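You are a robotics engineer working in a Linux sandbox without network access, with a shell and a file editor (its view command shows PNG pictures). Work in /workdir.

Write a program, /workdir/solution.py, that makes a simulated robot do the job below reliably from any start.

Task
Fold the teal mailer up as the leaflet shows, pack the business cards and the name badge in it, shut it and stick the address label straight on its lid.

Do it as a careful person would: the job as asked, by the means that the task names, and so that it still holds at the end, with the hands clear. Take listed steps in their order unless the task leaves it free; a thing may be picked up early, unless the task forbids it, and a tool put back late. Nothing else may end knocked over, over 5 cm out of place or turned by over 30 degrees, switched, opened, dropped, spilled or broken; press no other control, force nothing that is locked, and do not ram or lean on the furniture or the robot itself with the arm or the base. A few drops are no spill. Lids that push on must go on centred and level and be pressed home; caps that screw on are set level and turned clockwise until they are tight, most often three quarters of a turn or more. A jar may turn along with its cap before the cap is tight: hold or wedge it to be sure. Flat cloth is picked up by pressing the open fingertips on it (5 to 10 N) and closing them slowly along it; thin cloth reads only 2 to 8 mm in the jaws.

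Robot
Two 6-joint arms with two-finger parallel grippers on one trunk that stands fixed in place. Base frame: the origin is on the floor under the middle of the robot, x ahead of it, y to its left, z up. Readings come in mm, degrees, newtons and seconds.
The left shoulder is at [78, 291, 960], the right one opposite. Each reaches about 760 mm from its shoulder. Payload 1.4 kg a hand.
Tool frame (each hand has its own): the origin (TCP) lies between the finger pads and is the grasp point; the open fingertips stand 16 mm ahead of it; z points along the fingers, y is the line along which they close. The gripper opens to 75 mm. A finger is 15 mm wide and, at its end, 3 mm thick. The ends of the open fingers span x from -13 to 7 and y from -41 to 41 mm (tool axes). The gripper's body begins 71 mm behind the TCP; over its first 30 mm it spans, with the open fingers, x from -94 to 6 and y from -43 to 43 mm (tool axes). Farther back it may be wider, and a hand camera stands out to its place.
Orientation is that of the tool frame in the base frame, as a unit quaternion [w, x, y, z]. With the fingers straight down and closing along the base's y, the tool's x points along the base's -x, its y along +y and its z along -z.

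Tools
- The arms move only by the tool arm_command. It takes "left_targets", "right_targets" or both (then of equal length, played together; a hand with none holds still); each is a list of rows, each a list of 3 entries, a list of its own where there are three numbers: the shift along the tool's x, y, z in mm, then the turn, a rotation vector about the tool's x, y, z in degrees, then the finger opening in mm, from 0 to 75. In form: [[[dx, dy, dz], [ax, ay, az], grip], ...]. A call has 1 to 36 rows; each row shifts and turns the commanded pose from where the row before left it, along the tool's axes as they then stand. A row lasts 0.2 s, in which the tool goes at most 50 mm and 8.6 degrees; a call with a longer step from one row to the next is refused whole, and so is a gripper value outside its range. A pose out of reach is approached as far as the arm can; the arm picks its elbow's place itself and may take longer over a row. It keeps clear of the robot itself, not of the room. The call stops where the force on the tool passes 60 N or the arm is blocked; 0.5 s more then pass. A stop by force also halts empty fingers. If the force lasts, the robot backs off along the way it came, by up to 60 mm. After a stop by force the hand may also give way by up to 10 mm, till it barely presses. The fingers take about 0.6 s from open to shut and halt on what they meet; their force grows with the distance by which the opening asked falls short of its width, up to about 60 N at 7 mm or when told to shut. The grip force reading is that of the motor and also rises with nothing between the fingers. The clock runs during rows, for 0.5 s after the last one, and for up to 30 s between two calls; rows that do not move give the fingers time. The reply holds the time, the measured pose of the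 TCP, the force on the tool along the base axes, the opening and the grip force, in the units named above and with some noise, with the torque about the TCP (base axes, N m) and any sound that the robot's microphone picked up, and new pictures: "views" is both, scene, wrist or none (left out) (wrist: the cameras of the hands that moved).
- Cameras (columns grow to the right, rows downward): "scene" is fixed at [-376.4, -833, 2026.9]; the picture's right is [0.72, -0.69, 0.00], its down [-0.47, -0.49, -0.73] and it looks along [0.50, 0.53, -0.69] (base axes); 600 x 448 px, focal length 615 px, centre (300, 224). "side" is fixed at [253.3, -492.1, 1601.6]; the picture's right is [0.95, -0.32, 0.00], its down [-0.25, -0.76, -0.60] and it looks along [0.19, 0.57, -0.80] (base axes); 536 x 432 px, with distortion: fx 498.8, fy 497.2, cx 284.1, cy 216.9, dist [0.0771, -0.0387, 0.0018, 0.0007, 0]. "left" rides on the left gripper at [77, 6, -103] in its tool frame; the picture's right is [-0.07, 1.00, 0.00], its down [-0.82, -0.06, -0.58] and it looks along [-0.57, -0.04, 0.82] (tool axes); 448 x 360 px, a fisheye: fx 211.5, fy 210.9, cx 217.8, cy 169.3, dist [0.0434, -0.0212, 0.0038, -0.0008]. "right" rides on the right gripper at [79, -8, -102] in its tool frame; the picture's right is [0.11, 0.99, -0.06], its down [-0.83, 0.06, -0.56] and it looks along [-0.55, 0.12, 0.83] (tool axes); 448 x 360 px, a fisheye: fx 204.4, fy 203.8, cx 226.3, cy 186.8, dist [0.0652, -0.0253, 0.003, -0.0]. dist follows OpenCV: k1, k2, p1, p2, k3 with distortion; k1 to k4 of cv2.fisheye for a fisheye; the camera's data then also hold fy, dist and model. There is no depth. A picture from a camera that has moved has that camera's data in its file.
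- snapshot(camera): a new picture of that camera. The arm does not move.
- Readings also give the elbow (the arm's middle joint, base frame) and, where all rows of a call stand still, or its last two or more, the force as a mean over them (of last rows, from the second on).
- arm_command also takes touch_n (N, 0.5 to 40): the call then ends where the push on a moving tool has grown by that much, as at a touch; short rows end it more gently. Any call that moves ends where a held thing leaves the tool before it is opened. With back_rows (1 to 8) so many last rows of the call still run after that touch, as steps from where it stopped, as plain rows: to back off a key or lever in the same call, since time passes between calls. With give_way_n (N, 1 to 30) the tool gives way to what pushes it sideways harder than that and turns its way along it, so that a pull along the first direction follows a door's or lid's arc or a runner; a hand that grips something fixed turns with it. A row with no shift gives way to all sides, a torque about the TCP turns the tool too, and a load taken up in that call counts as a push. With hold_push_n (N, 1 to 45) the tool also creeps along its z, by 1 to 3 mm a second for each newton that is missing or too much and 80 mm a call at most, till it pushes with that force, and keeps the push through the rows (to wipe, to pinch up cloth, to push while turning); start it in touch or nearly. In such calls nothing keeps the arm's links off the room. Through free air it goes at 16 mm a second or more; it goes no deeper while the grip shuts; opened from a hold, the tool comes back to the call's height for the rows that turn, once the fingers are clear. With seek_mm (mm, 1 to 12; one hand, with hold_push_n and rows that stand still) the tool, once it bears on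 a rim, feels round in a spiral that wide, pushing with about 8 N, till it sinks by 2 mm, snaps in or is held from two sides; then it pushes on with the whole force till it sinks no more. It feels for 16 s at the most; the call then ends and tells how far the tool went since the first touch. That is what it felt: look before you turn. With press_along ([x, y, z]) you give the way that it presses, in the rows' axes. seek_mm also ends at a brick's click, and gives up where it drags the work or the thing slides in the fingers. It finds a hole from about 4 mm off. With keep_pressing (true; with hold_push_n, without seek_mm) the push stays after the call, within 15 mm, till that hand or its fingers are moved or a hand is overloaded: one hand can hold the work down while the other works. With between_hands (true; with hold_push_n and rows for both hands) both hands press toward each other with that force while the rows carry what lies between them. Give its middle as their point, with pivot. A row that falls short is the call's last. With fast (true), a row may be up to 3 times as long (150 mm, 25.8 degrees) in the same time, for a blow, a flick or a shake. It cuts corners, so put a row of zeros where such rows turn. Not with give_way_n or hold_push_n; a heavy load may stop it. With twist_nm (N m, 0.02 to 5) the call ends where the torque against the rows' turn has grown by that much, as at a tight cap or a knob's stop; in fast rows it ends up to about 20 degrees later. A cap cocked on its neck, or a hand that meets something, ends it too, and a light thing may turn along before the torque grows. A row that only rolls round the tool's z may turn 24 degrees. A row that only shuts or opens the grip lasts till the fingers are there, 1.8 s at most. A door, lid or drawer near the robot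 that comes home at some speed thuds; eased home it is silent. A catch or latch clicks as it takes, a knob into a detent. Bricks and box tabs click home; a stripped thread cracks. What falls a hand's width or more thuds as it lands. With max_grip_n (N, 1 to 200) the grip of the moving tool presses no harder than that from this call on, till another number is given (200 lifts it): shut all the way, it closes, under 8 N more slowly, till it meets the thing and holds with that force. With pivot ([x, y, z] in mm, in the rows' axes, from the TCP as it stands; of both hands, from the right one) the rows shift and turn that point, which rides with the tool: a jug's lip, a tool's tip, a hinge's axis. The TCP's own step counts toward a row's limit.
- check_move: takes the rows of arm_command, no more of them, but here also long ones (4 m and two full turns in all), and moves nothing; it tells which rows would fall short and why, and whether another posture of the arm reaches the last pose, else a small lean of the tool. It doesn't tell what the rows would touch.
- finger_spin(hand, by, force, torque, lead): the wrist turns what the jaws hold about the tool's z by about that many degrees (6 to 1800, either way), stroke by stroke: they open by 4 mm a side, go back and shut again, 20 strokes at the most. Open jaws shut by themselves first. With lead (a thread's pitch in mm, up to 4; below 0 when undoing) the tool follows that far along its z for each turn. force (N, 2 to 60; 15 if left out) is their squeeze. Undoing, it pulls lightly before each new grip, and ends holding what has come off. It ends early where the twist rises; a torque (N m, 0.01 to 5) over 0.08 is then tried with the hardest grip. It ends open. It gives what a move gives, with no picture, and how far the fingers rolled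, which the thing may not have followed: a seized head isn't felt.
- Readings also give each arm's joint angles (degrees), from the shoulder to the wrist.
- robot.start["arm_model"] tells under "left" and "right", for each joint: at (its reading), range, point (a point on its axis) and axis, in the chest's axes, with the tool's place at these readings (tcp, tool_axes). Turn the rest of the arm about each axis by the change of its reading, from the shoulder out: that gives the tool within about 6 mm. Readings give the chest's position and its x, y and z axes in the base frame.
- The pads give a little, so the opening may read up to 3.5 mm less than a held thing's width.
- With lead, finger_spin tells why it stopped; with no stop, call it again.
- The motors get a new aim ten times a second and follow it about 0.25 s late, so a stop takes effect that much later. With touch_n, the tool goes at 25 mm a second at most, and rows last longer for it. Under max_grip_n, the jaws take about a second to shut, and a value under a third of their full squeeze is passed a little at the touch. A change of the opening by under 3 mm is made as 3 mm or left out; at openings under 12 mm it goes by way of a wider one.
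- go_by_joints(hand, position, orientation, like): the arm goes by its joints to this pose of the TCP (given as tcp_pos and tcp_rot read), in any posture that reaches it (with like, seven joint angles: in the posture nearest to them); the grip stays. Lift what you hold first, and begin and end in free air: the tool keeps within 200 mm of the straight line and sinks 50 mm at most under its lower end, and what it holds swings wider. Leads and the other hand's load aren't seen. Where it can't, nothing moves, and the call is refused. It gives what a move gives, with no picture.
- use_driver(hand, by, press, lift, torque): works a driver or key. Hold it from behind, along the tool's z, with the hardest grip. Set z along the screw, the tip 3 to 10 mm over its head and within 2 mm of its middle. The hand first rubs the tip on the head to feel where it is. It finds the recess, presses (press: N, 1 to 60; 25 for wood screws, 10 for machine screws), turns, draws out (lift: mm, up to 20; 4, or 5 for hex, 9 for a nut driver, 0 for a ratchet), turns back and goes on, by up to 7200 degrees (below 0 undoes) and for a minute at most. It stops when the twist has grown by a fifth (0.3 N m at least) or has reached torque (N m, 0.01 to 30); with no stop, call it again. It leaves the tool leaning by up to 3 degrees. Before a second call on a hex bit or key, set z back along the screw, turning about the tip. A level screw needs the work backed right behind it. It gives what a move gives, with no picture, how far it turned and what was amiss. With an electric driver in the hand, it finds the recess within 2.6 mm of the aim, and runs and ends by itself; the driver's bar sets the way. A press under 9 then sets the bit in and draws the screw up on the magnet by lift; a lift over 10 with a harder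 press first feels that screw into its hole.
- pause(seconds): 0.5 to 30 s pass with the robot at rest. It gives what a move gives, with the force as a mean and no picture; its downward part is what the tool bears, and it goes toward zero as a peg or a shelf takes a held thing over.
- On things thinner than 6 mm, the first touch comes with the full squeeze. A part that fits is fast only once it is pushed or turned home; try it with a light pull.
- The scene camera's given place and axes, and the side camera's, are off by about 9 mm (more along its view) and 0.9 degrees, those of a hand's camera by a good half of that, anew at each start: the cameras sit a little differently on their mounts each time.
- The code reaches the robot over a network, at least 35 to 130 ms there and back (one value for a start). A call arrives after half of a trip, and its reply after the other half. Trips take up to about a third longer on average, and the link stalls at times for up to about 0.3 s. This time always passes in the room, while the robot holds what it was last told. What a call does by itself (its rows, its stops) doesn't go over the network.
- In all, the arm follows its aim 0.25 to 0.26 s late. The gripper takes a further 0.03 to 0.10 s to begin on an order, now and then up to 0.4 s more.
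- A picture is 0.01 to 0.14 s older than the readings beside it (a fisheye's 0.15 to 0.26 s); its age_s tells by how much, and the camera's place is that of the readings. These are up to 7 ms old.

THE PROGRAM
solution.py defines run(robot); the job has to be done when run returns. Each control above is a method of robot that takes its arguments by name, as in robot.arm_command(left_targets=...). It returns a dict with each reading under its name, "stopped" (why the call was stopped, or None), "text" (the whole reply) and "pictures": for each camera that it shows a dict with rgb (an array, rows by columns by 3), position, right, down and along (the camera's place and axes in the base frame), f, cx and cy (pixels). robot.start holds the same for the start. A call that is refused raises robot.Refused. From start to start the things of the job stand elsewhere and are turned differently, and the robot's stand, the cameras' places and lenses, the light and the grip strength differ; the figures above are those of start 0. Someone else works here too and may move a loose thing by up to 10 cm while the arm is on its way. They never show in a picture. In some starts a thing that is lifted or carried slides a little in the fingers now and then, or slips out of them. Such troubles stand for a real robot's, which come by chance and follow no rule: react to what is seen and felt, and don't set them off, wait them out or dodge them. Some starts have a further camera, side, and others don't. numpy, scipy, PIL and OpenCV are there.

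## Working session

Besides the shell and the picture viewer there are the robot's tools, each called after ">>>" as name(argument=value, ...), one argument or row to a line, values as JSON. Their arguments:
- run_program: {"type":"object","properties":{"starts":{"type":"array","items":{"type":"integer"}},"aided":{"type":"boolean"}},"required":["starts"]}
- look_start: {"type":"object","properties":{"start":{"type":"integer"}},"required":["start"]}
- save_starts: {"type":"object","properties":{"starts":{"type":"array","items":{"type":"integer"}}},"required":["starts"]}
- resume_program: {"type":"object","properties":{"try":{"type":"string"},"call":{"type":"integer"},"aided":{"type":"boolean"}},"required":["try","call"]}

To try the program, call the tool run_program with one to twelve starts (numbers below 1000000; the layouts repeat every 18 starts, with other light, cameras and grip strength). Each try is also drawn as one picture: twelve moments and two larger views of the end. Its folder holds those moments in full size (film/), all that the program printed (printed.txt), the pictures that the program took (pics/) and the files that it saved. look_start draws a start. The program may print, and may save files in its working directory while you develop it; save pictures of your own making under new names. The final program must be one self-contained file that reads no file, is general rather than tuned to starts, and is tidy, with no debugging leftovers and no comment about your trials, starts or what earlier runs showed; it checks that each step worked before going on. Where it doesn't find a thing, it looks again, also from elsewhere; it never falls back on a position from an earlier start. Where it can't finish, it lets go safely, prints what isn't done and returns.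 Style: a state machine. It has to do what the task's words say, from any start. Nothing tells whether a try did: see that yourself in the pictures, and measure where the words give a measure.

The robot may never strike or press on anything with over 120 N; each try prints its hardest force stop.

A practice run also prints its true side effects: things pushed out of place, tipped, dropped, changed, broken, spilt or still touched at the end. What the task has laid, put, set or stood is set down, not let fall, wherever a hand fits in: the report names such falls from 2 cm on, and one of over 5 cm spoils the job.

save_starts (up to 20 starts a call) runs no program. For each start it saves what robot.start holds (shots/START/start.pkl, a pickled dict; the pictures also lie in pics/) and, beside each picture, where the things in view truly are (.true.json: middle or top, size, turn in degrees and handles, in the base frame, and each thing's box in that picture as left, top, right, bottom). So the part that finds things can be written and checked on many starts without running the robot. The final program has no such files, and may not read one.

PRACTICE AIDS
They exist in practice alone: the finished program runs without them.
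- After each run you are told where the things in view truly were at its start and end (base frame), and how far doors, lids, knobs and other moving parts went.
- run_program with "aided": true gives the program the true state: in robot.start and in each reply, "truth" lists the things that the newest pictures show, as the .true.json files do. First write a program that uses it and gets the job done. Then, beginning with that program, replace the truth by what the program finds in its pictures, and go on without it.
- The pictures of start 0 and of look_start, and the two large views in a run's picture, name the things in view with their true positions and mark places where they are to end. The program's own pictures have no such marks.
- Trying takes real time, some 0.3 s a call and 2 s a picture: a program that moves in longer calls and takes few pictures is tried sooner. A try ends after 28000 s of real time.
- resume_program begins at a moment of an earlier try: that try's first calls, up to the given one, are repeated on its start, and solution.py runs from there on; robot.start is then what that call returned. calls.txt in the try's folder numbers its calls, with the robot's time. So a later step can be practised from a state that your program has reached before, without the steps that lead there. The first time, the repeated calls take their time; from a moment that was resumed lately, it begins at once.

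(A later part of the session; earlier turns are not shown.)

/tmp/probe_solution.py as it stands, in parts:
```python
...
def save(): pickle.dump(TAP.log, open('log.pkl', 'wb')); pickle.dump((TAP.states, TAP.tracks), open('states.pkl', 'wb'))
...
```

>>> run_program(
  starts=[72000,72002,72004,72006,72008,72010,72012,72014,72016],
)

```text
start 72000: the program ran to its end; ended at 1694 s after 746 calls; force stops 0; side effects: none; picture: runs/176_start72000/film.png
truly, at the start (base frame, mm): teal mailer middle [529.0, 61.0, 751.0], turned 86.0 degrees; business cards middle [401.0, -236.0, 759.0], turned -143.0 degrees; teal mailer inside top [525.0, 62.0, 752.0], turned 86.0 degrees; name badge middle [709.0, -113.0, 758.0], turned -91.0 degrees; address label middle [389.0, 375.0, 825.0], turned -94.0 degrees; teal mailer right lid wing middle [368.0, 186.0, 751.0], turned to 0.0 degrees (shut 90.0, open 0.0); teal mailer left lid wing middle [354.0, -42.0, 751.0], turned to 0.0 degrees (shut 90.0, open 0.0); teal mailer right back ear middle [454.0, 189.0, 751.0], turned to 0.0 degrees (shut 90.0, open 0.0); teal mailer lid middle [363.0, 72.0, 751.0], turned to -0.0 degrees (shut 90.0, open 0.0); teal mailer tuck flap middle [283.0, 76.0, 751.0], turned to -0.0 degrees (shut 90.0, open 0.0); teal mailer left back ear middle [439.0, -56.0, 751.0], turned to 0.0 degrees (shut 90.0, open 0.0); teal mailer back wall middle [445.0, 67.0, 751.0], turned to -0.0 degrees (shut 90.0, open 0.0); label feeder middle [433.0, 372.0, 787.0], turned -94.0 degrees; teal mailer right outer wall middle [537.0, 191.0, 751.0], turned to -0.0 degrees (shut 90.0, open 0.0); teal mailer right wall top middle [539.0, 222.0, 751.0], turned to 0.0 degrees (shut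 90.0, open 0.0); teal mailer left inner wall middle [517.0, -130.0, 751.0], turned to 0.0 degrees (shut 90.0, open 0.0)
truly, at the end (base frame, mm): teal mailer middle [418.0, -48.0, 751.0], turned -96.0 degrees; business cards middle [424.0, -83.0, 761.0], turned 174.0 degrees; teal mailer inside top [422.0, -48.0, 752.0], turned -96.0 degrees; name badge middle [437.0, -11.0, 760.0], turned 174.0 degrees; address label middle [413.0, -65.0, 808.0], turned -94.0 degrees; label feeder middle [433.0, 372.0, 787.0], turned -94.0 degrees; name slat middle [422.0, -433.0, 767.0], turned -90.0 degrees; name slat middle [459.0, -432.0, 767.0], turned -90.0 degrees; name slat middle [497.0, -432.0, 767.0], turned -90.0 degrees; teal mailer right wall top middle [408.0, -146.0, 809.0], turned to 95.5 degrees (shut 90.0, open 0.0); slat holder middle [516.0, -432.0, 757.0], turned -90.0 degrees; teal mailer right front ear middle [377.0, -143.0, 778.0], turned to 89.5 degrees (shut 90.0, open 0.0); name slat middle [535.0, -432.0, 767.0], turned -90.0 degrees; teal mailer right outer wall middle [408.0, -148.0, 780.0], turned to 89.6 degrees (shut 90.0, open 0.0); teal mailer right inner wall middle [409.0, -143.0, 780.0], turned to 83.8 degrees (shut 90.0, open 0.0); teal mailer right lid wing middle [409.0, -135.0, 786.0], turned to 102.8 degrees (shut 90.0, open 0.0)
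truly, parts that move: teal mailer right lid wing turns from 90 (shut) to 0 (open) degrees: 0 at the start, 0 to 172 on the way, 102.8 at the end; teal mailer left lid wing turns from 90 (shut) to 0 (open) degrees: 0 at the start, -26.8 to 172 on the way, 102.7 at the end; teal mailer right back ear turns from 90 (shut) to 0 (open) degrees: 0 at the start, -27.6 to 158.6 on the way, 89.5 at the end; teal mailer lid turns from 90 (shut) to 0 (open) degrees: -0 at the start, -16.9 to 91.5 on the way, 91.4 at the end; teal mailer tuck flap turns from 90 (shut) to 0 (open) degrees: -0 at the start, -0 to 114 on the way, 88.1 at the end; teal mailer left back ear turns from 90 (shut) to 0 (open) degrees: 0 at the start, -27.6 to 155.6 on the way, 89.5 at the end; teal mailer back wall turns from 90 (shut) to 0 (open) degrees: -0 at the start, -0 to 151.7 on the way, 90.8 at the end; teal mailer right outer wall turns from 90 (shut) to 0 (open) degrees: -0 at the start, -0 to 90.5 on the way, 89.6 at the end

start 72002: the program ran to its end; ended at 1728 s after 804 calls; force stops 0; side effects: none; picture: runs/176_start72002/film.png
truly, at the start (base frame, mm): teal mailer middle [524.0, 171.0, 745.0], turned 109.0 degrees; business cards middle [495.0, -233.0, 752.0], turned -18.0 degrees; teal mailer inside top [521.0, 170.0, 746.0], turned 109.0 degrees; name badge middle [444.0, -78.0, 752.0], turned 55.0 degrees; address label middle [407.0, 435.0, 819.0], turned -75.0 degrees; teal mailer right lid wing middle [328.0, 223.0, 745.0], turned to 0.0 degrees (shut 90.0, open 0.0); teal mailer right back ear middle [406.0, 260.0, 745.0], turned to 0.0 degrees (shut 90.0, open 0.0); teal mailer lid middle [367.0, 116.0, 745.0], turned to -0.0 degrees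 (shut 90.0, open 0.0); teal mailer tuck flap middle [292.0, 90.0, 745.0], turned to -0.0 degrees (shut 90.0, open 0.0); teal mailer back wall middle [445.0, 144.0, 745.0], turned to -0.0 degrees (shut 90.0, open 0.0); teal mailer right outer wall middle [481.0, 294.0, 745.0], turned to -0.0 degrees (shut 90.0, open 0.0); teal mailer right wall top middle [471.0, 324.0, 745.0], turned to 0.0 degrees (shut 90.0, open 0.0); teal mailer right inner wall middle [461.0, 353.0, 745.0], turned to 0.0 degrees (shut 90.0, open 0.0); teal mailer left lid wing middle [403.0, 8.0, 745.0], turned to 0.0 degrees (shut 90.0, open 0.0); label feeder middle [450.0, 446.0, 781.0], turned -75.0 degrees; teal mailer left back ear middle [487.0, 28.0, 745.0], turned to 0.0 degrees (shut 90.0, open 0.0)
truly, at the end (base frame, mm): teal mailer middle [463.0, 7.0, 745.0], turned -90.0 degrees; business cards middle [469.0, -26.0, 754.0], turned 0.0 degrees; teal mailer inside top [467.0, 7.0, 746.0], turned -90.0 degrees; name badge middle [469.0, 47.0, 754.0], turned 1.0 degrees; address label middle [462.0, -12.0, 802.0], turned -88.0 degrees; name slat middle [430.0, -392.0, 761.0], turned -83.0 degrees; label feeder middle [450.0, 446.0, 781.0], turned -75.0 degrees; name slat middle [468.0, -387.0, 761.0], turned -83.0 degrees; name slat middle [505.0, -383.0, 761.0], turned -83.0 degrees; slat holder middle [524.0, -380.0, 751.0], turned -83.0 degrees; name slat middle [543.0, -378.0, 761.0], turned -83.0 degrees; name slat middle [581.0, -374.0, 761.0], turned -83.0 degrees; teal mailer left wall top middle [463.0, 105.0, 803.0], turned to 90.3 degrees (shut 90.0, open 0.0); teal mailer left front ear middle [432.0, 105.0, 772.0], turned to 89.5 degrees (shut 90.0, open 0.0); teal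 mailer right wall top middle [464.0, -92.0, 803.0], turned to 89.9 degrees (shut 90.0, open 0.0); teal mailer right front ear middle [432.0, -92.0, 772.0], turned to 89.5 degrees (shut 90.0, open 0.0)
truly, parts that move: teal mailer right lid wing turns from 90 (shut) to 0 (open) degrees: 0 at the start, -1.6 to 172 on the way, 102.9 at the end; teal mailer right back ear turns from 90 (shut) to 0 (open) degrees: 0 at the start, -27.6 to 156.5 on the way, 89.5 at the end; teal mailer lid turns from 90 (shut) to 0 (open) degrees: -0 at the start, -15.5 to 91.5 on the way, 91.4 at the end; teal mailer tuck flap turns from 90 (shut) to 0 (open) degrees: -0 at the start, -0 to 113.9 on the way, 88.2 at the end; teal mailer back wall turns from 90 (shut) to 0 (open) degrees: -0 at the start, -0.1 to 152.1 on the way, 90.8 at the end; teal mailer right outer wall turns from 90 (shut) to 0 (open) degrees: -0 at the start, -0 to 90.6 on the way, 89.5 at the end; teal mailer right wall top turns from 90 (shut) to 0 (open) degrees: 0 at the start, 0 to 93.3 on the way, 89.9 at the end; teal mailer right inner wall turns from 90 (shut) to 0 (open) degrees: 0 at the start, 0 to 105.7 on the way, 89.3 at the end

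start 72004: the program ran to its end; ended at 1850 s after 823 calls; force stops 0; side effects: none; picture: runs/176_start72004/film.png
truly, at the start (base frame, mm): teal mailer middle [520.0, 124.0, 744.0], turned 138.0 degrees; business cards middle [620.0, -277.0, 753.0], turned 52.0 degrees; teal mailer inside top [517.0, 121.0, 745.0], turned 138.0 degrees; name badge middle [436.0, -241.0, 751.0], turned -79.0 degrees; address label middle [640.0, 306.0, 818.0], turned -50.0 degrees; teal mailer right back ear middle [374.0, 143.0, 744.0], turned to 0.0 degrees (shut 90.0, open 0.0); teal mailer right wall top middle [400.0, 231.0, 744.0], turned to 0.0 degrees (shut 90.0, open 0.0); teal mailer right inner wall middle [377.0, 251.0, 744.0], turned to 0.0 degrees (shut 90.0, open 0.0); teal mailer right outer wall middle [423.0, 210.0, 744.0], turned to 0.0 degrees (shut 90.0, open 0.0); teal mailer right lid wing middle [323.0, 74.0, 744.0], turned to 0.0 degrees (shut 90.0, open 0.0); teal mailer right front ear middle [483.0, 267.0, 744.0], turned to -0.0 degrees (shut 90.0, open 0.0); teal mailer back wall middle [464.0, 61.0, 744.0], turned to -0.0 degrees (shut 90.0, open 0.0); teal mailer lid middle [409.0, -1.0, 744.0], turned to -0.0 degrees (shut 90.0, open 0.0); teal mailer front wall middle [576.0, 186.0, 744.0], turned to 0.0 degrees (shut 90.0, open 0.0); teal mailer tuck flap middle [356.0, -61.0, 744.0], turned to -0.0 degrees (shut 90.0, open 0.0); name slat middle [518.0, -467.0, 760.0], turned -83.0 degrees
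truly, at the end (base frame, mm): teal mailer middle [465.0, 59.0, 744.0], turned -102.0 degrees; business cards middle [455.0, 22.0, 754.0], turned -11.0 degrees; teal mailer inside top [469.0, 58.0, 745.0], turned -102.0 degrees; address label middle [452.0, 40.0, 801.0], turned -101.0 degrees; name slat middle [518.0, -467.0, 760.0], turned -83.0 degrees; teal mailer left wall top middle [487.0, 156.0, 802.0], turned to 94.0 degrees (shut 90.0, open 0.0); teal mailer left front ear middle [456.0, 162.0, 772.0], turned to 89.5 degrees (shut 90.0, open 0.0); name slat middle [555.0, -463.0, 760.0], turned -83.0 degrees; teal mailer left outer wall middle [487.0, 158.0, 773.0], turned to 89.6 degrees (shut 90.0, open 0.0); teal mailer left inner wall middle [486.0, 153.0, 773.0], turned to 85.8 degrees (shut 90.0, open 0.0); teal mailer left lid wing middle [484.0, 145.0, 779.0], turned to 102.9 degrees (shut 90.0, open 0.0); name slat middle [593.0, -458.0, 760.0], turned -83.0 degrees; teal mailer left back ear middle [516.0, 149.0, 771.0], turned to 89.5 degrees (shut 90.0, open 0.0); teal mailer front wall middle [411.0, 71.0, 773.0], turned to 89.6 degrees (shut 90.0, open 0.0); teal mailer tuck flap middle [413.0, 71.0, 772.0], turned to 88.1 degrees (shut 90.0, open 0.0); slat holder middle [612.0, -456.0, 750.0], turned -83.0 degrees
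truly, parts that move: teal mailer right back ear turns from 90 (shut) to 0 (open) degrees: 0 at the start, -27.6 to 153.4 on the way, 89.5 at the end; teal mailer right wall top turns from 90 (shut) to 0 (open) degrees: 0 at the start, 0 to 103.7 on the way, 94.6 at the end; teal mailer right inner wall turns from 90 (shut) to 0 (open) degrees: 0 at the start, 0 to 108.4 on the way, 84.6 at the end; teal mailer right outer wall turns from 90 (shut) to 0 (open) degrees: 0 at the start, -5.1 to 90.6 on the way, 89.6 at the end; teal mailer right lid wing turns from 90 (shut) to 0 (open) degrees: 0 at the start, -1.3 to 172 on the way, 102.9 at the end; teal mailer right front ear turns from 90 (shut) to 0 (open) degrees: -0 at the start, -22.4 to 152 on the way, 89.5 at the end; teal mailer back wall turns from 90 (shut) to 0 (open) degrees: -0 at the start, -0 to 152.2 on the way, 90.8 at the end; teal mailer lid turns from 90 (shut) to 0 (open) degrees: -0 at the start, -16 to 91.5 on the way, 91.5 at the end

start 72006: the program ran to its end; ended at 1432 s after 599 calls; force stops 0; side effects: none; picture: runs/176_start72006/film.png
truly, at the start (base frame, mm): teal mailer middle [439.0, -60.0, 758.0], turned -130.0 degrees; business cards middle [591.0, -393.0, 766.0], turned -166.0 degrees; teal mailer inside top [442.0, -62.0, 759.0], turned -130.0 degrees; name badge middle [403.0, -350.0, 765.0], turned 94.0 degrees; address label middle [585.0, 241.0, 832.0], turned -94.0 degrees; teal mailer front wall middle [375.0, -5.0, 758.0], turned to 0.0 degrees (shut 90.0, open 0.0); teal mailer right inner wall middle [315.0, -206.0, 758.0], turned to 0.0 degrees (shut 90.0, open 0.0); teal mailer right wall top middle [335.0, -183.0, 758.0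], turned to 0.0 degrees (shut 90.0, open 0.0); teal mailer right outer wall middle [355.0, -159.0, 758.0], turned to 0.0 degrees (shut 90.0, open 0.0); teal mailer right front ear middle [297.0, -100.0, 758.0], turned to -0.0 degrees (shut 90.0, open 0.0); teal mailer right back ear middle [423.0, -206.0, 758.0], turned to 0.0 degrees (shut 90.0, open 0.0); teal mailer left front ear middle [455.0, 87.0, 758.0], turned to -0.0 degrees (shut 90.0, open 0.0); teal mailer right lid wing middle [494.0, -255.0, 758.0], turned to 0.0 degrees (shut 90.0, open 0.0); teal mailer back wall middle [503.0, -114.0, 758.0], turned to -0.0 degrees (shut 90.0, open 0.0); teal mailer left outer wall middle [523.0, 40.0, 758.0], turned to 0.0 degrees (shut 90.0, open 0.0); teal mailer left wall top middle [543.0, 64.0, 758.0], turned to 0.0 degrees (shut 90.0, open 0.0)
truly, at the end (base frame, mm): teal mailer middle [481.0, -105.0, 758.0], turned -96.0 degrees; business cards middle [482.0, -142.0, 768.0], turned 174.0 degrees; teal mailer inside top [485.0, -106.0, 759.0], turned -96.0 degrees; name badge middle [490.0, -70.0, 767.0], turned 174.0 degrees; address label middle [474.0, -127.0, 815.0], turned -96.0 degrees; name slat middle [298.0, -567.0, 773.0], turned -103.0 degrees; name slat middle [333.0, -575.0, 773.0], turned -103.0 degrees; teal mailer right wall top middle [470.0, -203.0, 816.0], turned to 95.6 degrees (shut 90.0, open 0.0); name slat middle [368.0, -584.0, 773.0], turned -103.0 degrees; teal mailer right front ear middle [439.0, -200.0, 785.0], turned to 89.5 degrees (shut 90.0, open 0.0); teal mailer right outer wall middle [470.0, -205.0, 787.0], turned to 89.6 degrees (shut 90.0, open 0.0); name slat middle [403.0, -592.0, 773.0], turned -103.0 degrees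; slat holder middle [386.0, -588.0, 763.0], turned -103.0 degrees; teal mailer right inner wall middle [470.0, -200.0, 787.0], turned to 83.7 degrees (shut 90.0, open 0.0); teal mailer right lid wing middle [471.0, -192.0, 793.0], turned to 102.9 degrees (shut 90.0, open 0.0); name slat middle [438.0, -600.0, 773.0], turned -103.0 degrees
truly, parts that move: teal mailer front wall turns from 90 (shut) to 0 (open) degrees: 0 at the start, 0 to 146.8 on the way, 89.4 at the end; teal mailer right inner wall turns from 90 (shut) to 0 (open) degrees: 0 at the start, -0.2 to 104.9 on the way, 83.7 at the end; teal mailer right wall top turns from 90 (shut) to 0 (open) degrees: 0 at the start, -0.1 to 103.3 on the way, 95.6 at the end; teal mailer right outer wall turns from 90 (shut) to 0 (open) degrees: 0 at the start, 0 to 90.5 on the way, 89.6 at the end; teal mailer right front ear turns from 90 (shut) to 0 (open) degrees: -0 at the start, -21.7 to 148.5 on the way, 89.5 at the end; teal mailer right back ear turns from 90 (shut) to 0 (open) degrees: 0 at the start, -27.6 to 158.3 on the way, 89.5 at the end; teal mailer left front ear turns from 90 (shut) to 0 (open) degrees: -0 at the start, -21.7 to 161.1 on the way, 89.5 at the end; teal mailer right lid wing turns from 90 (shut) to 0 (open) degrees: 0 at the start, -4.5 to 172 on the way, 102.9 at the end

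start 72008: the program ran to its end; ended at 1568 s after 659 calls; force stops 0; side effects: none; picture: runs/176_start72008/film.png
truly, at the start (base frame, mm): teal mailer middle [408.0, 144.0, 758.0], turned -35.0 degrees; business cards middle [542.0, -74.0, 765.0], turned 25.0 degrees; teal mailer inside top [410.0, 148.0, 759.0], turned -35.0 degrees; name badge middle [529.0, -214.0, 765.0], turned -134.0 degrees; address label middle [547.0, 438.0, 832.0], turned -69.0 degrees; teal mailer left front ear middle [260.0, 147.0, 758.0], turned to -0.0 degrees (shut 90.0, open 0.0); teal mailer left outer wall middle [302.0, 219.0, 758.0], turned to 0.0 degrees (shut 90.0, open 0.0); teal mailer left wall top middle [276.0, 237.0, 758.0], turned to 0.0 degrees (shut 90.0, open 0.0); teal mailer left inner wall middle [251.0, 255.0, 758.0], turned to 0.0 degrees (shut 90.0, open 0.0); teal mailer front wall middle [360.0, 76.0, 758.0], turned to 0.0 degrees (shut 90.0, open 0.0); name slat middle [489.0, -407.0, 774.0], turned -77.0 degrees; teal mailer left back ear middle [355.0, 282.0, 758.0], turned to 0.0 degrees (shut 90.0, open 0.0); teal mailer back wall middle [456.0, 213.0, 758.0], turned to -0.0 degrees (shut 90.0, open 0.0); name slat middle [527.0, -398.0, 774.0], turned -77.0 degrees; teal mailer left lid wing middle [411.0, 348.0, 758.0], turned to 0.0 degrees (shut 90.0, open 0.0); name slat middle [565.0, -390.0, 774.0], turned -77.0 degrees
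truly, at the end (base frame, mm): teal mailer middle [492.0, -44.0, 758.0], turned -95.0 degrees; business cards middle [495.0, -78.0, 767.0], turned -6.0 degrees; teal mailer inside top [496.0, -45.0, 759.0], turned -95.0 degrees; name badge middle [507.0, -7.0, 767.0], turned 175.0 degrees; address label middle [492.0, -65.0, 815.0], turned -95.0 degrees; name slat middle [489.0, -407.0, 774.0], turned -77.0 degrees; name slat middle [527.0, -398.0, 774.0], turned -77.0 degrees; name slat middle [565.0, -390.0, 774.0], turned -77.0 degrees; teal mailer right wall top middle [483.0, -142.0, 815.0], turned to 95.7 degrees (shut 90.0, open 0.0); teal mailer right front ear middle [452.0, -139.0, 785.0], turned to 89.5 degrees (shut 90.0, open 0.0); teal mailer right outer wall middle [483.0, -145.0, 787.0], turned to 89.6 degrees (shut 90.0, open 0.0); slat holder middle [584.0, -386.0, 764.0], turned -77.0 degrees; teal mailer right inner wall middle [483.0, -140.0, 787.0], turned to 83.5 degrees (shut 90.0, open 0.0); label feeder middle [588.0, 453.0, 794.0], turned -69.0 degrees; teal mailer right lid wing middle [484.0, -131.0, 792.0], turned to 103.0 degrees (shut 90.0, open 0.0); name slat middle [602.0, -382.0, 774.0], turned -77.0 degrees
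truly, parts that move: teal mailer left front ear turns from 90 (shut) to 0 (open) degrees: -0 at the start, -20.1 to 158.2 on the way, 89.5 at the end; teal mailer left outer wall turns from 90 (shut) to 0 (open) degrees: 0 at the start, 0 to 90.5 on the way, 89.6 at the end; teal mailer left wall top turns from 90 (shut) to 0 (open) degrees: 0 at the start, -0.2 to 103.2 on the way, 96.2 at the end; teal mailer left inner wall turns from 90 (shut) to 0 (open) degrees: 0 at the start, 0 to 105.7 on the way, 83.6 at the end; teal mailer front wall turns from 90 (shut) to 0 (open) degrees: 0 at the start, 0 to 146.3 on the way, 89.4 at the end; teal mailer left back ear turns from 90 (shut) to 0 (open) degrees: 0 at the start, -14.4 to 149.5 on the way, 89.5 at the end; teal mailer back wall turns from 90 (shut) to 0 (open) degrees: -0 at the start, -0 to 147.3 on the way, 90.7 at the end; teal mailer left lid wing turns from 90 (shut) to 0 (open) degrees: 0 at the start, 0 to 172 on the way, 103 at the end

start 72010: the program ran to its end; ended at 1734 s after 741 calls; force stops 0; side effects: none; picture: runs/176_start72010/film.png
truly, at the start (base frame, mm): teal mailer middle [409.0, 124.0, 760.0], turned -37.0 degrees; business cards middle [565.0, -170.0, 769.0], turned 87.0 degrees; teal mailer inside top [411.0, 127.0, 761.0], turned -37.0 degrees; name badge middle [459.0, -226.0, 767.0], turned -128.0 degrees; address label middle [327.0, 411.0, 835.0], turned -78.0 degrees; teal mailer left outer wall middle [305.0, 201.0, 760.0], turned to 0.0 degrees (shut 90.0, open 0.0); teal mailer left front ear middle [262.0, 130.0, 760.0], turned to -0.0 degrees (shut 90.0, open 0.0); teal mailer left wall top middle [279.0, 220.0, 760.0],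 turned to 0.0 degrees (shut 90.0, open 0.0); name slat middle [398.0, -453.0, 776.0], turned -86.0 degrees; teal mailer left inner wall middle [255.0, 238.0, 760.0], turned to 0.0 degrees (shut 90.0, open 0.0); name slat middle [435.0, -450.0, 776.0], turned -86.0 degrees; teal mailer left back ear middle [360.0, 263.0, 760.0], turned to 0.0 degrees (shut 90.0, open 0.0); teal mailer front wall middle [359.0, 56.0, 760.0], turned to 0.0 degrees (shut 90.0, open 0.0); name slat middle [471.0, -448.0, 776.0], turned -86.0 degrees; teal mailer back wall middle [459.0, 191.0, 760.0], turned to -0.0 degrees (shut 90.0, open 0.0); slat holder middle [489.0, -447.0, 766.0], turned -86.0 degrees
truly, at the end (base frame, mm): teal mailer middle [393.0, -52.0, 760.0], turned -98.0 degrees; business cards middle [394.0, -87.0, 771.0], turned -8.0 degrees; teal mailer inside top [397.0, -52.0, 761.0], turned -98.0 degrees; address label middle [390.0, -66.0, 818.0], turned -96.0 degrees; label feeder middle [370.0, 421.0, 797.0], turned -78.0 degrees; name slat middle [398.0, -453.0, 776.0], turned -86.0 degrees; name slat middle [435.0, -450.0, 776.0], turned -86.0 degrees; name slat middle [471.0, -448.0, 776.0], turned -86.0 degrees; teal mailer right wall top middle [379.0, -149.0, 818.0], turned to 95.6 degrees (shut 90.0, open 0.0); slat holder middle [489.0, -447.0, 766.0], turned -86.0 degrees; name slat middle [508.0, -446.0, 776.0], turned -86.0 degrees; teal mailer right front ear middle [349.0, -145.0, 788.0], turned to 89.5 degrees (shut 90.0, open 0.0); teal mailer right outer wall middle [379.0, -152.0, 790.0], turned to 89.6 degrees (shut 90.0, open 0.0); teal mailer right inner wall middle [380.0, -146.0, 789.0], turned to 83.7 degrees (shut 90.0, open 0.0);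 teal mailer right lid wing middle [381.0, -138.0, 795.0], turned to 103.0 degrees (shut 90.0, open 0.0); teal mailer right back ear middle [410.0, -154.0, 787.0], turned to 89.5 degrees (shut 90.0, open 0.0)
truly, parts that move: teal mailer left outer wall turns from 90 (shut) to 0 (open) degrees: 0 at the start, 0 to 90.5 on the way, 89.6 at the end; teal mailer left front ear turns from 90 (shut) to 0 (open) degrees: -0 at the start, -19.3 to 160.9 on the way, 89.5 at the end; teal mailer left wall top turns from 90 (shut) to 0 (open) degrees: 0 at the start, -0.2 to 103.2 on the way, 95.6 at the end; teal mailer left inner wall turns from 90 (shut) to 0 (open) degrees: 0 at the start, 0 to 105.3 on the way, 83.7 at the end; teal mailer left back ear turns from 90 (shut) to 0 (open) degrees: 0 at the start, -35.4 to 157.4 on the way, 89.5 at the end; teal mailer front wall turns from 90 (shut) to 0 (open) degrees: 0 at the start, 0 to 146 on the way, 89.4 at the end; teal mailer back wall turns from 90 (shut) to 0 (open) degrees: -0 at the start, -0.1 to 154.1 on the way, 90.7 at the end; teal mailer left lid wing turns from 90 (shut) to 0 (open) degrees: 0 at the start, 0 to 172 on the way, 102.9 at the end

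start 72012: the program ran to its end; ended at 1535 s after 669 calls; force stops 0; side effects: none; picture: runs/176_start72012/film.png
truly, at the start (base frame, mm): teal mailer middle [423.0, -19.0, 758.0], turned -85.0 degrees; business cards middle [554.0, -256.0, 767.0], turned -146.0 degrees; teal mailer inside top [427.0, -19.0, 759.0], turned -85.0 degrees; name badge middle [410.0, -282.0, 765.0], turned 55.0 degrees; address label middle [616.0, 239.0, 833.0], turned -124.0 degrees; teal mailer left front ear middle [331.0, 96.0, 758.0], turned to -0.0 degrees (shut 90.0, open 0.0); name slat middle [331.0, -508.0, 774.0], turned -96.0 degrees; teal mailer front wall middle [340.0, -26.0, 758.0], turned to 0.0 degrees (shut 90.0, open 0.0); name slat middle [369.0, -512.0, 774.0], turned -96.0 degrees; teal mailer left outer wall middle [412.0, 110.0, 758.0], turned to 0.0 degrees (shut 90.0, open 0.0); teal mailer left wall top middle [409.0, 142.0, 758.0], turned to 0.0 degrees (shut 90.0, open 0.0); teal mailer left inner wall middle [407.0, 172.0, 758.0], turned to 0.0 degrees (shut 90.0, open 0.0); name slat middle [407.0, -516.0, 774.0], turned -96.0 degrees; slat holder middle [426.0, -519.0, 764.0], turned -96.0 degrees; name slat middle [444.0, -521.0, 774.0], turned -96.0 degrees; teal mailer right front ear middle [352.0, -148.0, 758.0], turned to -0.0 degrees (shut 90.0, open 0.0)
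truly, at the end (base frame, mm): teal mailer middle [480.0, -3.0, 758.0], turned -92.0 degrees; business cards middle [476.0, -36.0, 768.0], turned 178.0 degrees; teal mailer inside top [484.0, -3.0, 759.0], turned -92.0 degrees; name badge middle [491.0, 38.0, 767.0], turned -2.0 degrees; address label middle [477.0, -22.0, 815.0], turned -92.0 degrees; name slat middle [331.0, -508.0, 774.0], turned -96.0 degrees; name slat middle [369.0, -512.0, 774.0], turned -96.0 degrees; name slat middle [407.0, -516.0, 774.0], turned -96.0 degrees; slat holder middle [426.0, -519.0, 764.0], turned -96.0 degrees; name slat middle [444.0, -521.0, 774.0], turned -96.0 degrees; name slat middle [482.0, -525.0, 774.0], turned -96.0 degrees; name slat middle [520.0, -529.0, 774.0], turned -96.0 degrees; teal mailer right wall top middle [476.0, -102.0, 816.0], turned to 95.5 degrees (shut 90.0, open 0.0); teal mailer left wall top middle [484.0, 96.0, 816.0], turned to 95.6 degrees (shut 90.0, open 0.0); teal mailer left front ear middle [453.0, 97.0, 786.0], turned to 89.5 degrees (shut 90.0, open 0.0); teal mailer right outer wall middle [476.0, -104.0, 787.0], turned to 89.6 degrees (shut 90.0, open 0.0)
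truly, parts that move: teal mailer left front ear turns from 90 (shut) to 0 (open) degrees: -0 at the start, -19.8 to 154.2 on the way, 89.5 at the end; teal mailer front wall turns from 90 (shut) to 0 (open) degrees: 0 at the start, 0 to 146.2 on the way, 89.4 at the end; teal mailer left outer wall turns from 90 (shut) to 0 (open) degrees: 0 at the start, 0 to 90.5 on the way, 89.6 at the end; teal mailer left wall top turns from 90 (shut) to 0 (open) degrees: 0 at the start, -0.2 to 102.9 on the way, 95.6 at the end; teal mailer left inner wall turns from 90 (shut) to 0 (open) degrees: 0 at the start, 0 to 107.3 on the way, 83.7 at the end; teal mailer right front ear turns from 90 (shut) to 0 (open) degrees: -0 at the start, -19.8 to 152.1 on the way, 89.5 at the end; teal mailer left back ear turns from 90 (shut) to 0 (open) degrees: 0 at the start, -30.3 to 160.3 on the way, 89.5 at the end; teal mailer right inner wall turns from 90 (shut) to 0 (open) degrees: 0 at the start, 0 to 107.2 on the way, 83.7 at the end

start 72014: the program ran to its end; ended at 1516 s after 648 calls; force stops 0; side effects: none; picture: runs/176_start72014/film.png
truly, at the start (base frame, mm): teal mailer middle [430.0, 113.0, 756.0], turned -64.0 degrees; business cards middle [660.0, -127.0, 764.0], turned -126.0 degrees; teal mailer inside top [433.0, 115.0, 757.0], turned -64.0 degrees; name badge middle [467.0, -204.0, 764.0], turned 119.0 degrees; address label middle [570.0, 458.0, 831.0], turned -102.0 degrees; teal mailer left wall top middle [360.0, 258.0, 756.0], turned to 0.0 degrees (shut 90.0, open 0.0); teal mailer left front ear middle [302.0, 188.0, 756.0], turned to -0.0 degrees (shut 90.0, open 0.0); teal mailer left outer wall middle [373.0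, 230.0, 756.0], turned to 0.0 degrees (shut 90.0, open 0.0); teal mailer left inner wall middle [346.0, 286.0, 756.0], turned to 0.0 degrees (shut 90.0, open 0.0); teal mailer left back ear middle [451.0, 259.0, 756.0], turned to 0.0 degrees (shut 90.0, open 0.0); teal mailer right front ear middle [409.0, -33.0, 756.0], turned to -0.0 degrees (shut 90.0, open 0.0); teal mailer front wall middle [354.0, 77.0, 756.0], turned to 0.0 degrees (shut 90.0, open 0.0); teal mailer back wall middle [505.0, 149.0, 756.0], turned to -0.0 degrees (shut 90.0, open 0.0); teal mailer left lid wing middle [532.0, 289.0, 756.0], turned to 0.0 degrees (shut 90.0, open 0.0); teal mailer right outer wall middle [486.0, -4.0, 756.0], turned to 0.0 degrees (shut 90.0, open 0.0); teal mailer right wall top middle [500.0, -32.0, 756.0], turned to 0.0 degrees (shut 90.0, open 0.0)
truly, at the end (base frame, mm): teal mailer middle [441.0, 51.0, 756.0], turned -83.0 degrees; teal mailer inside top [445.0, 52.0, 757.0], turned -83.0 degrees; name badge middle [443.0, 91.0, 766.0], turned 7.0 degrees; address label middle [441.0, 32.0, 814.0], turned -81.0 degrees; teal mailer left wall top middle [429.0, 149.0, 814.0], turned to 95.8 degrees (shut 90.0, open 0.0); name slat middle [533.0, -349.0, 774.0], turned -76.0 degrees; teal mailer left front ear middle [398.0, 145.0, 784.0], turned to 89.5 degrees (shut 90.0, open 0.0); teal mailer left outer wall middle [428.0, 152.0, 786.0], turned to 89.6 degrees (shut 90.0, open 0.0); teal mailer left inner wall middle [429.0, 146.0, 786.0], turned to 83.5 degrees (shut 90.0, open 0.0); teal mailer left lid wing middle [429.0, 138.0, 791.0], turned to 102.9 degrees (shut 90.0, open 0.0); teal mailer left back ear middle [459.0, 153.0, 783.0], turned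 to 89.5 degrees (shut 90.0, open 0.0); name slat middle [572.0, -339.0, 774.0], turned -76.0 degrees; label feeder middle [613.0, 449.0, 793.0], turned -102.0 degrees; name slat middle [611.0, -329.0, 774.0], turned -76.0 degrees; teal mailer lid middle [441.0, 51.0, 812.0], turned to 91.2 degrees (shut 90.0, open 0.0); teal mailer front wall middle [386.0, 44.0, 785.0], turned to 89.4 degrees (shut 90.0, open 0.0)
truly, parts that move: teal mailer left wall top turns from 90 (shut) to 0 (open) degrees: 0 at the start, -0.2 to 103.2 on the way, 95.8 at the end; teal mailer left front ear turns from 90 (shut) to 0 (open) degrees: -0 at the start, -14.6 to 160.5 on the way, 89.5 at the end; teal mailer left outer wall turns from 90 (shut) to 0 (open) degrees: 0 at the start, 0 to 90.5 on the way, 89.6 at the end; teal mailer left inner wall turns from 90 (shut) to 0 (open) degrees: 0 at the start, 0 to 103.1 on the way, 83.5 at the end; teal mailer left back ear turns from 90 (shut) to 0 (open) degrees: 0 at the start, -25.4 to 151.3 on the way, 89.5 at the end; teal mailer right front ear turns from 90 (shut) to 0 (open) degrees: -0 at the start, -14.6 to 148.2 on the way, 89.5 at the end; teal mailer front wall turns from 90 (shut) to 0 (open) degrees: 0 at the start, 0 to 145 on the way, 89.4 at the end; teal mailer back wall turns from 90 (shut) to 0 (open) degrees: -0 at the start, -0 to 150.8 on the way, 91 at the end

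start 72016: the program ran to its end; ended at 1470 s after 643 calls; force stops 0; side effects: none; picture: runs/176_start72016/film.png
truly, at the start (base frame, mm): teal mailer middle [382.0, -102.0, 749.0], turned -94.0 degrees; business cards middle [408.0, -388.0, 757.0], turned -72.0 degrees; teal mailer inside top [386.0, -102.0, 750.0], turned -94.0 degrees; name badge middle [514.0, -302.0, 756.0], turned -98.0 degrees; address label middle [452.0, 235.0, 823.0], turned -63.0 degrees; teal mailer right inner wall middle [368.0, -293.0, 749.0], turned to 0.0 degrees (shut 90.0, open 0.0); teal mailer left front ear middle [309.0, 27.0, 749.0], turned to -0.0 degrees (shut 90.0, open 0.0); teal mailer right wall top middle [370.0, -262.0, 749.0], turned to 0.0 degrees (shut 90.0, open 0.0); teal mailer right outer wall middle [373.0, -231.0, 749.0], turned to 0.0 degrees (shut 90.0, open 0.0); teal mailer front wall middle [299.0, -95.0, 749.0], turned to 0.0 degrees (shut 90.0, open 0.0); teal mailer right front ear middle [291.0, -218.0, 749.0], turned to -0.0 degrees (shut 90.0, open 0.0); teal mailer right back ear middle [456.0, -230.0, 749.0], turned to 0.0 degrees (shut 90.0, open 0.0); teal mailer left outer wall middle [392.0, 28.0, 749.0], turned to 0.0 degrees (shut 90.0, open 0.0); teal mailer left wall top middle [394.0, 59.0, 749.0], turned to 0.0 degrees (shut 90.0, open 0.0); teal mailer left inner wall middle [397.0, 90.0, 749.0], turned to 0.0 degrees (shut 90.0, open 0.0); teal mailer right lid wing middle [542.0, -228.0, 749.0], turned to 0.0 degrees (shut 90.0, open 0.0)
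truly, at the end (base frame, mm): teal mailer middle [473.0, -67.0, 749.0], turned -98.0 degrees; business cards middle [475.0, -101.0, 759.0], turned -8.0 degrees; teal mailer inside top [477.0, -67.0, 750.0], turned -98.0 degrees; name badge middle [489.0, -29.0, 758.0], turned -8.0 degrees; address label middle [468.0, -83.0, 806.0], turned -97.0 degrees; label feeder middle [492.0, 256.0, 785.0], turned -63.0 degrees; name slat middle [307.0, -588.0, 766.0], turned -95.0 degrees; name slat middle [347.0, -591.0, 766.0], turned -95.0 degrees; name slat middle [387.0, -595.0, 766.0], turned -95.0 degrees; teal mailer right wall top middle [459.0, -165.0, 807.0], turned to 95.6 degrees (shut 90.0, open 0.0); teal mailer right front ear middle [429.0, -160.0, 777.0], turned to 89.5 degrees (shut 90.0, open 0.0); name slat middle [427.0, -598.0, 766.0], turned -95.0 degrees; slat holder middle [407.0, -597.0, 755.0], turned -95.0 degrees; teal mailer right outer wall middle [459.0, -167.0, 778.0], turned to 89.6 degrees (shut 90.0, open 0.0); teal mailer right inner wall middle [460.0, -162.0, 778.0], turned to 83.7 degrees (shut 90.0, open 0.0); teal mailer right lid wing middle [460.0, -154.0, 784.0], turned to 102.8 degrees (shut 90.0, open 0.0)
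truly, parts that move: teal mailer right inner wall turns from 90 (shut) to 0 (open) degrees: 0 at the start, 0 to 103.8 on the way, 83.7 at the end; teal mailer left front ear turns from 90 (shut) to 0 (open) degrees: -0 at the start, -26 to 147.4 on the way, 89.5 at the end; teal mailer right wall top turns from 90 (shut) to 0 (open) degrees: 0 at the start, -0.1 to 103 on the way, 95.6 at the end; teal mailer right outer wall turns from 90 (shut) to 0 (open) degrees: 0 at the start, 0 to 90.5 on the way, 89.6 at the end; teal mailer front wall turns from 90 (shut) to 0 (open) degrees: 0 at the start, 0 to 148.3 on the way, 89.4 at the end; teal mailer right front ear turns from 90 (shut) to 0 (open) degrees: -0 at the start, -26 to 152.5 on the way, 89.5 at the end; teal mailer right back ear turns from 90 (shut) to 0 (open) degrees: 0 at the start, -25.9 to 156 on the way, 89.5 at the end; teal mailer left outer wall turns from 90 (shut) to 0 (open) degrees: 0 at the start, 0 to 90.5 on the way, 89.6 at the end
lay_out_blank: the name badge moved
```

```bash
cd /workdir/runs; for d in 176_* 175_*; do echo "== $d"; cat $d/printed.txt; done; ls 176_start72004 176_start72004/film; ls 176_start72004/pics | wc -l; ls 176_start72004/pics | tail -40
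```

```text
== 176_start72000
== 176_start72002
== 176_start72004
== 176_start72006
== 176_start72008
== 176_start72010
== 176_start72012
== 176_start72014
== 176_start72016
lay_out_blank: the name badge moved
== 175_start54001
== 175_start54003
== 175_start54005
== 175_start54007
== 175_start54009
lay_out_blank: the business cards moved
== 175_start54011
== 175_start54013
fold_ears: there is no clear way
fold_ears: the mailer is not to be made out
== 175_start54015
pack: the name badge moved
== 175_start54017
176_start72004:
calls.txt
film
film.png
pics
printed.txt
solution.py

176_start72004/film:
00_0s.png
01_54s.png
02_104s.png
03_150s.png
04_262s.png
05_411s.png
06_645s.png
07_858s.png
08_1066s.png
09_1253s.png
10_1553s.png
11_1850s.png
340
722_right.json
722_right.png
736_right.json
736_right.png
737_left.json
737_left.png
754_left.json
754_left.png
755_right.json
755_right.png
764_left.json
764_left.png
765_right.json
765_right.png
810_left.json
810_left.png
811_right.json
811_right.png
823_left.json
823_left.png
831_left.json
831_left.png
832_right.json
832_right.png
835_left.json
835_left.png
841_left.json
841_left.png
846_right.json
846_right.png
848_right.json
848_right.png
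860_right.json
860_right.png
882_right.json
882_right.png
885_right.json
885_right.png
886_left.json
886_left.png
```

View /workdir/runs/176_start72004/film.png

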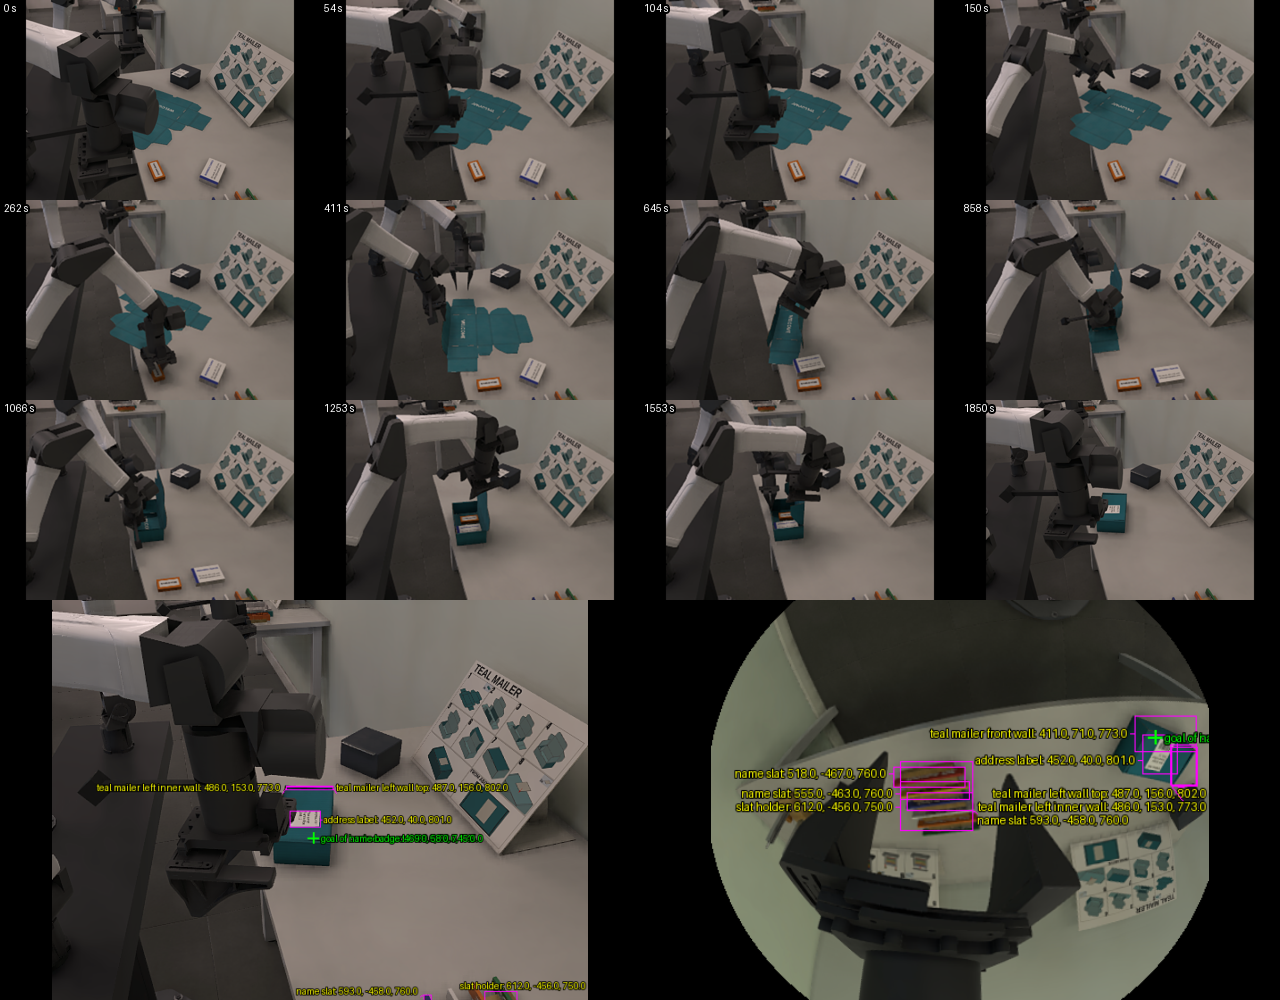

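```bash
cd /workdir/runs; python3 - <<'E'
import glob
from PIL import Image, ImageDraw
def sheet(dirs,out):
    W,H=330,246
    im=Image.new('RGB',(W*4,H*len(dirs)))
    for r,d in enumerate(dirs):
        fs=sorted(glob.glob(d+'/film/*.png'))[-4:]
        for c,f in enumerate(fs):
            p=Image.open(f).convert('RGB').resize((W,H),Image.LANCZOS)
            ImageDraw.Draw(p).text((4,4),d.split('start')[1]+' '+f.split('_')[-1],fill=(255,255,0))
            im.paste(p,(c*W,r*H))
    im.save(out)
ds=sorted(glob.glob('176_*'))+['175_start54017']
sheet(ds[:5],'/tmp/end_a.png'); sheet(ds[5:],'/tmp/end_b.png')
E
```

```text
(no output)
```

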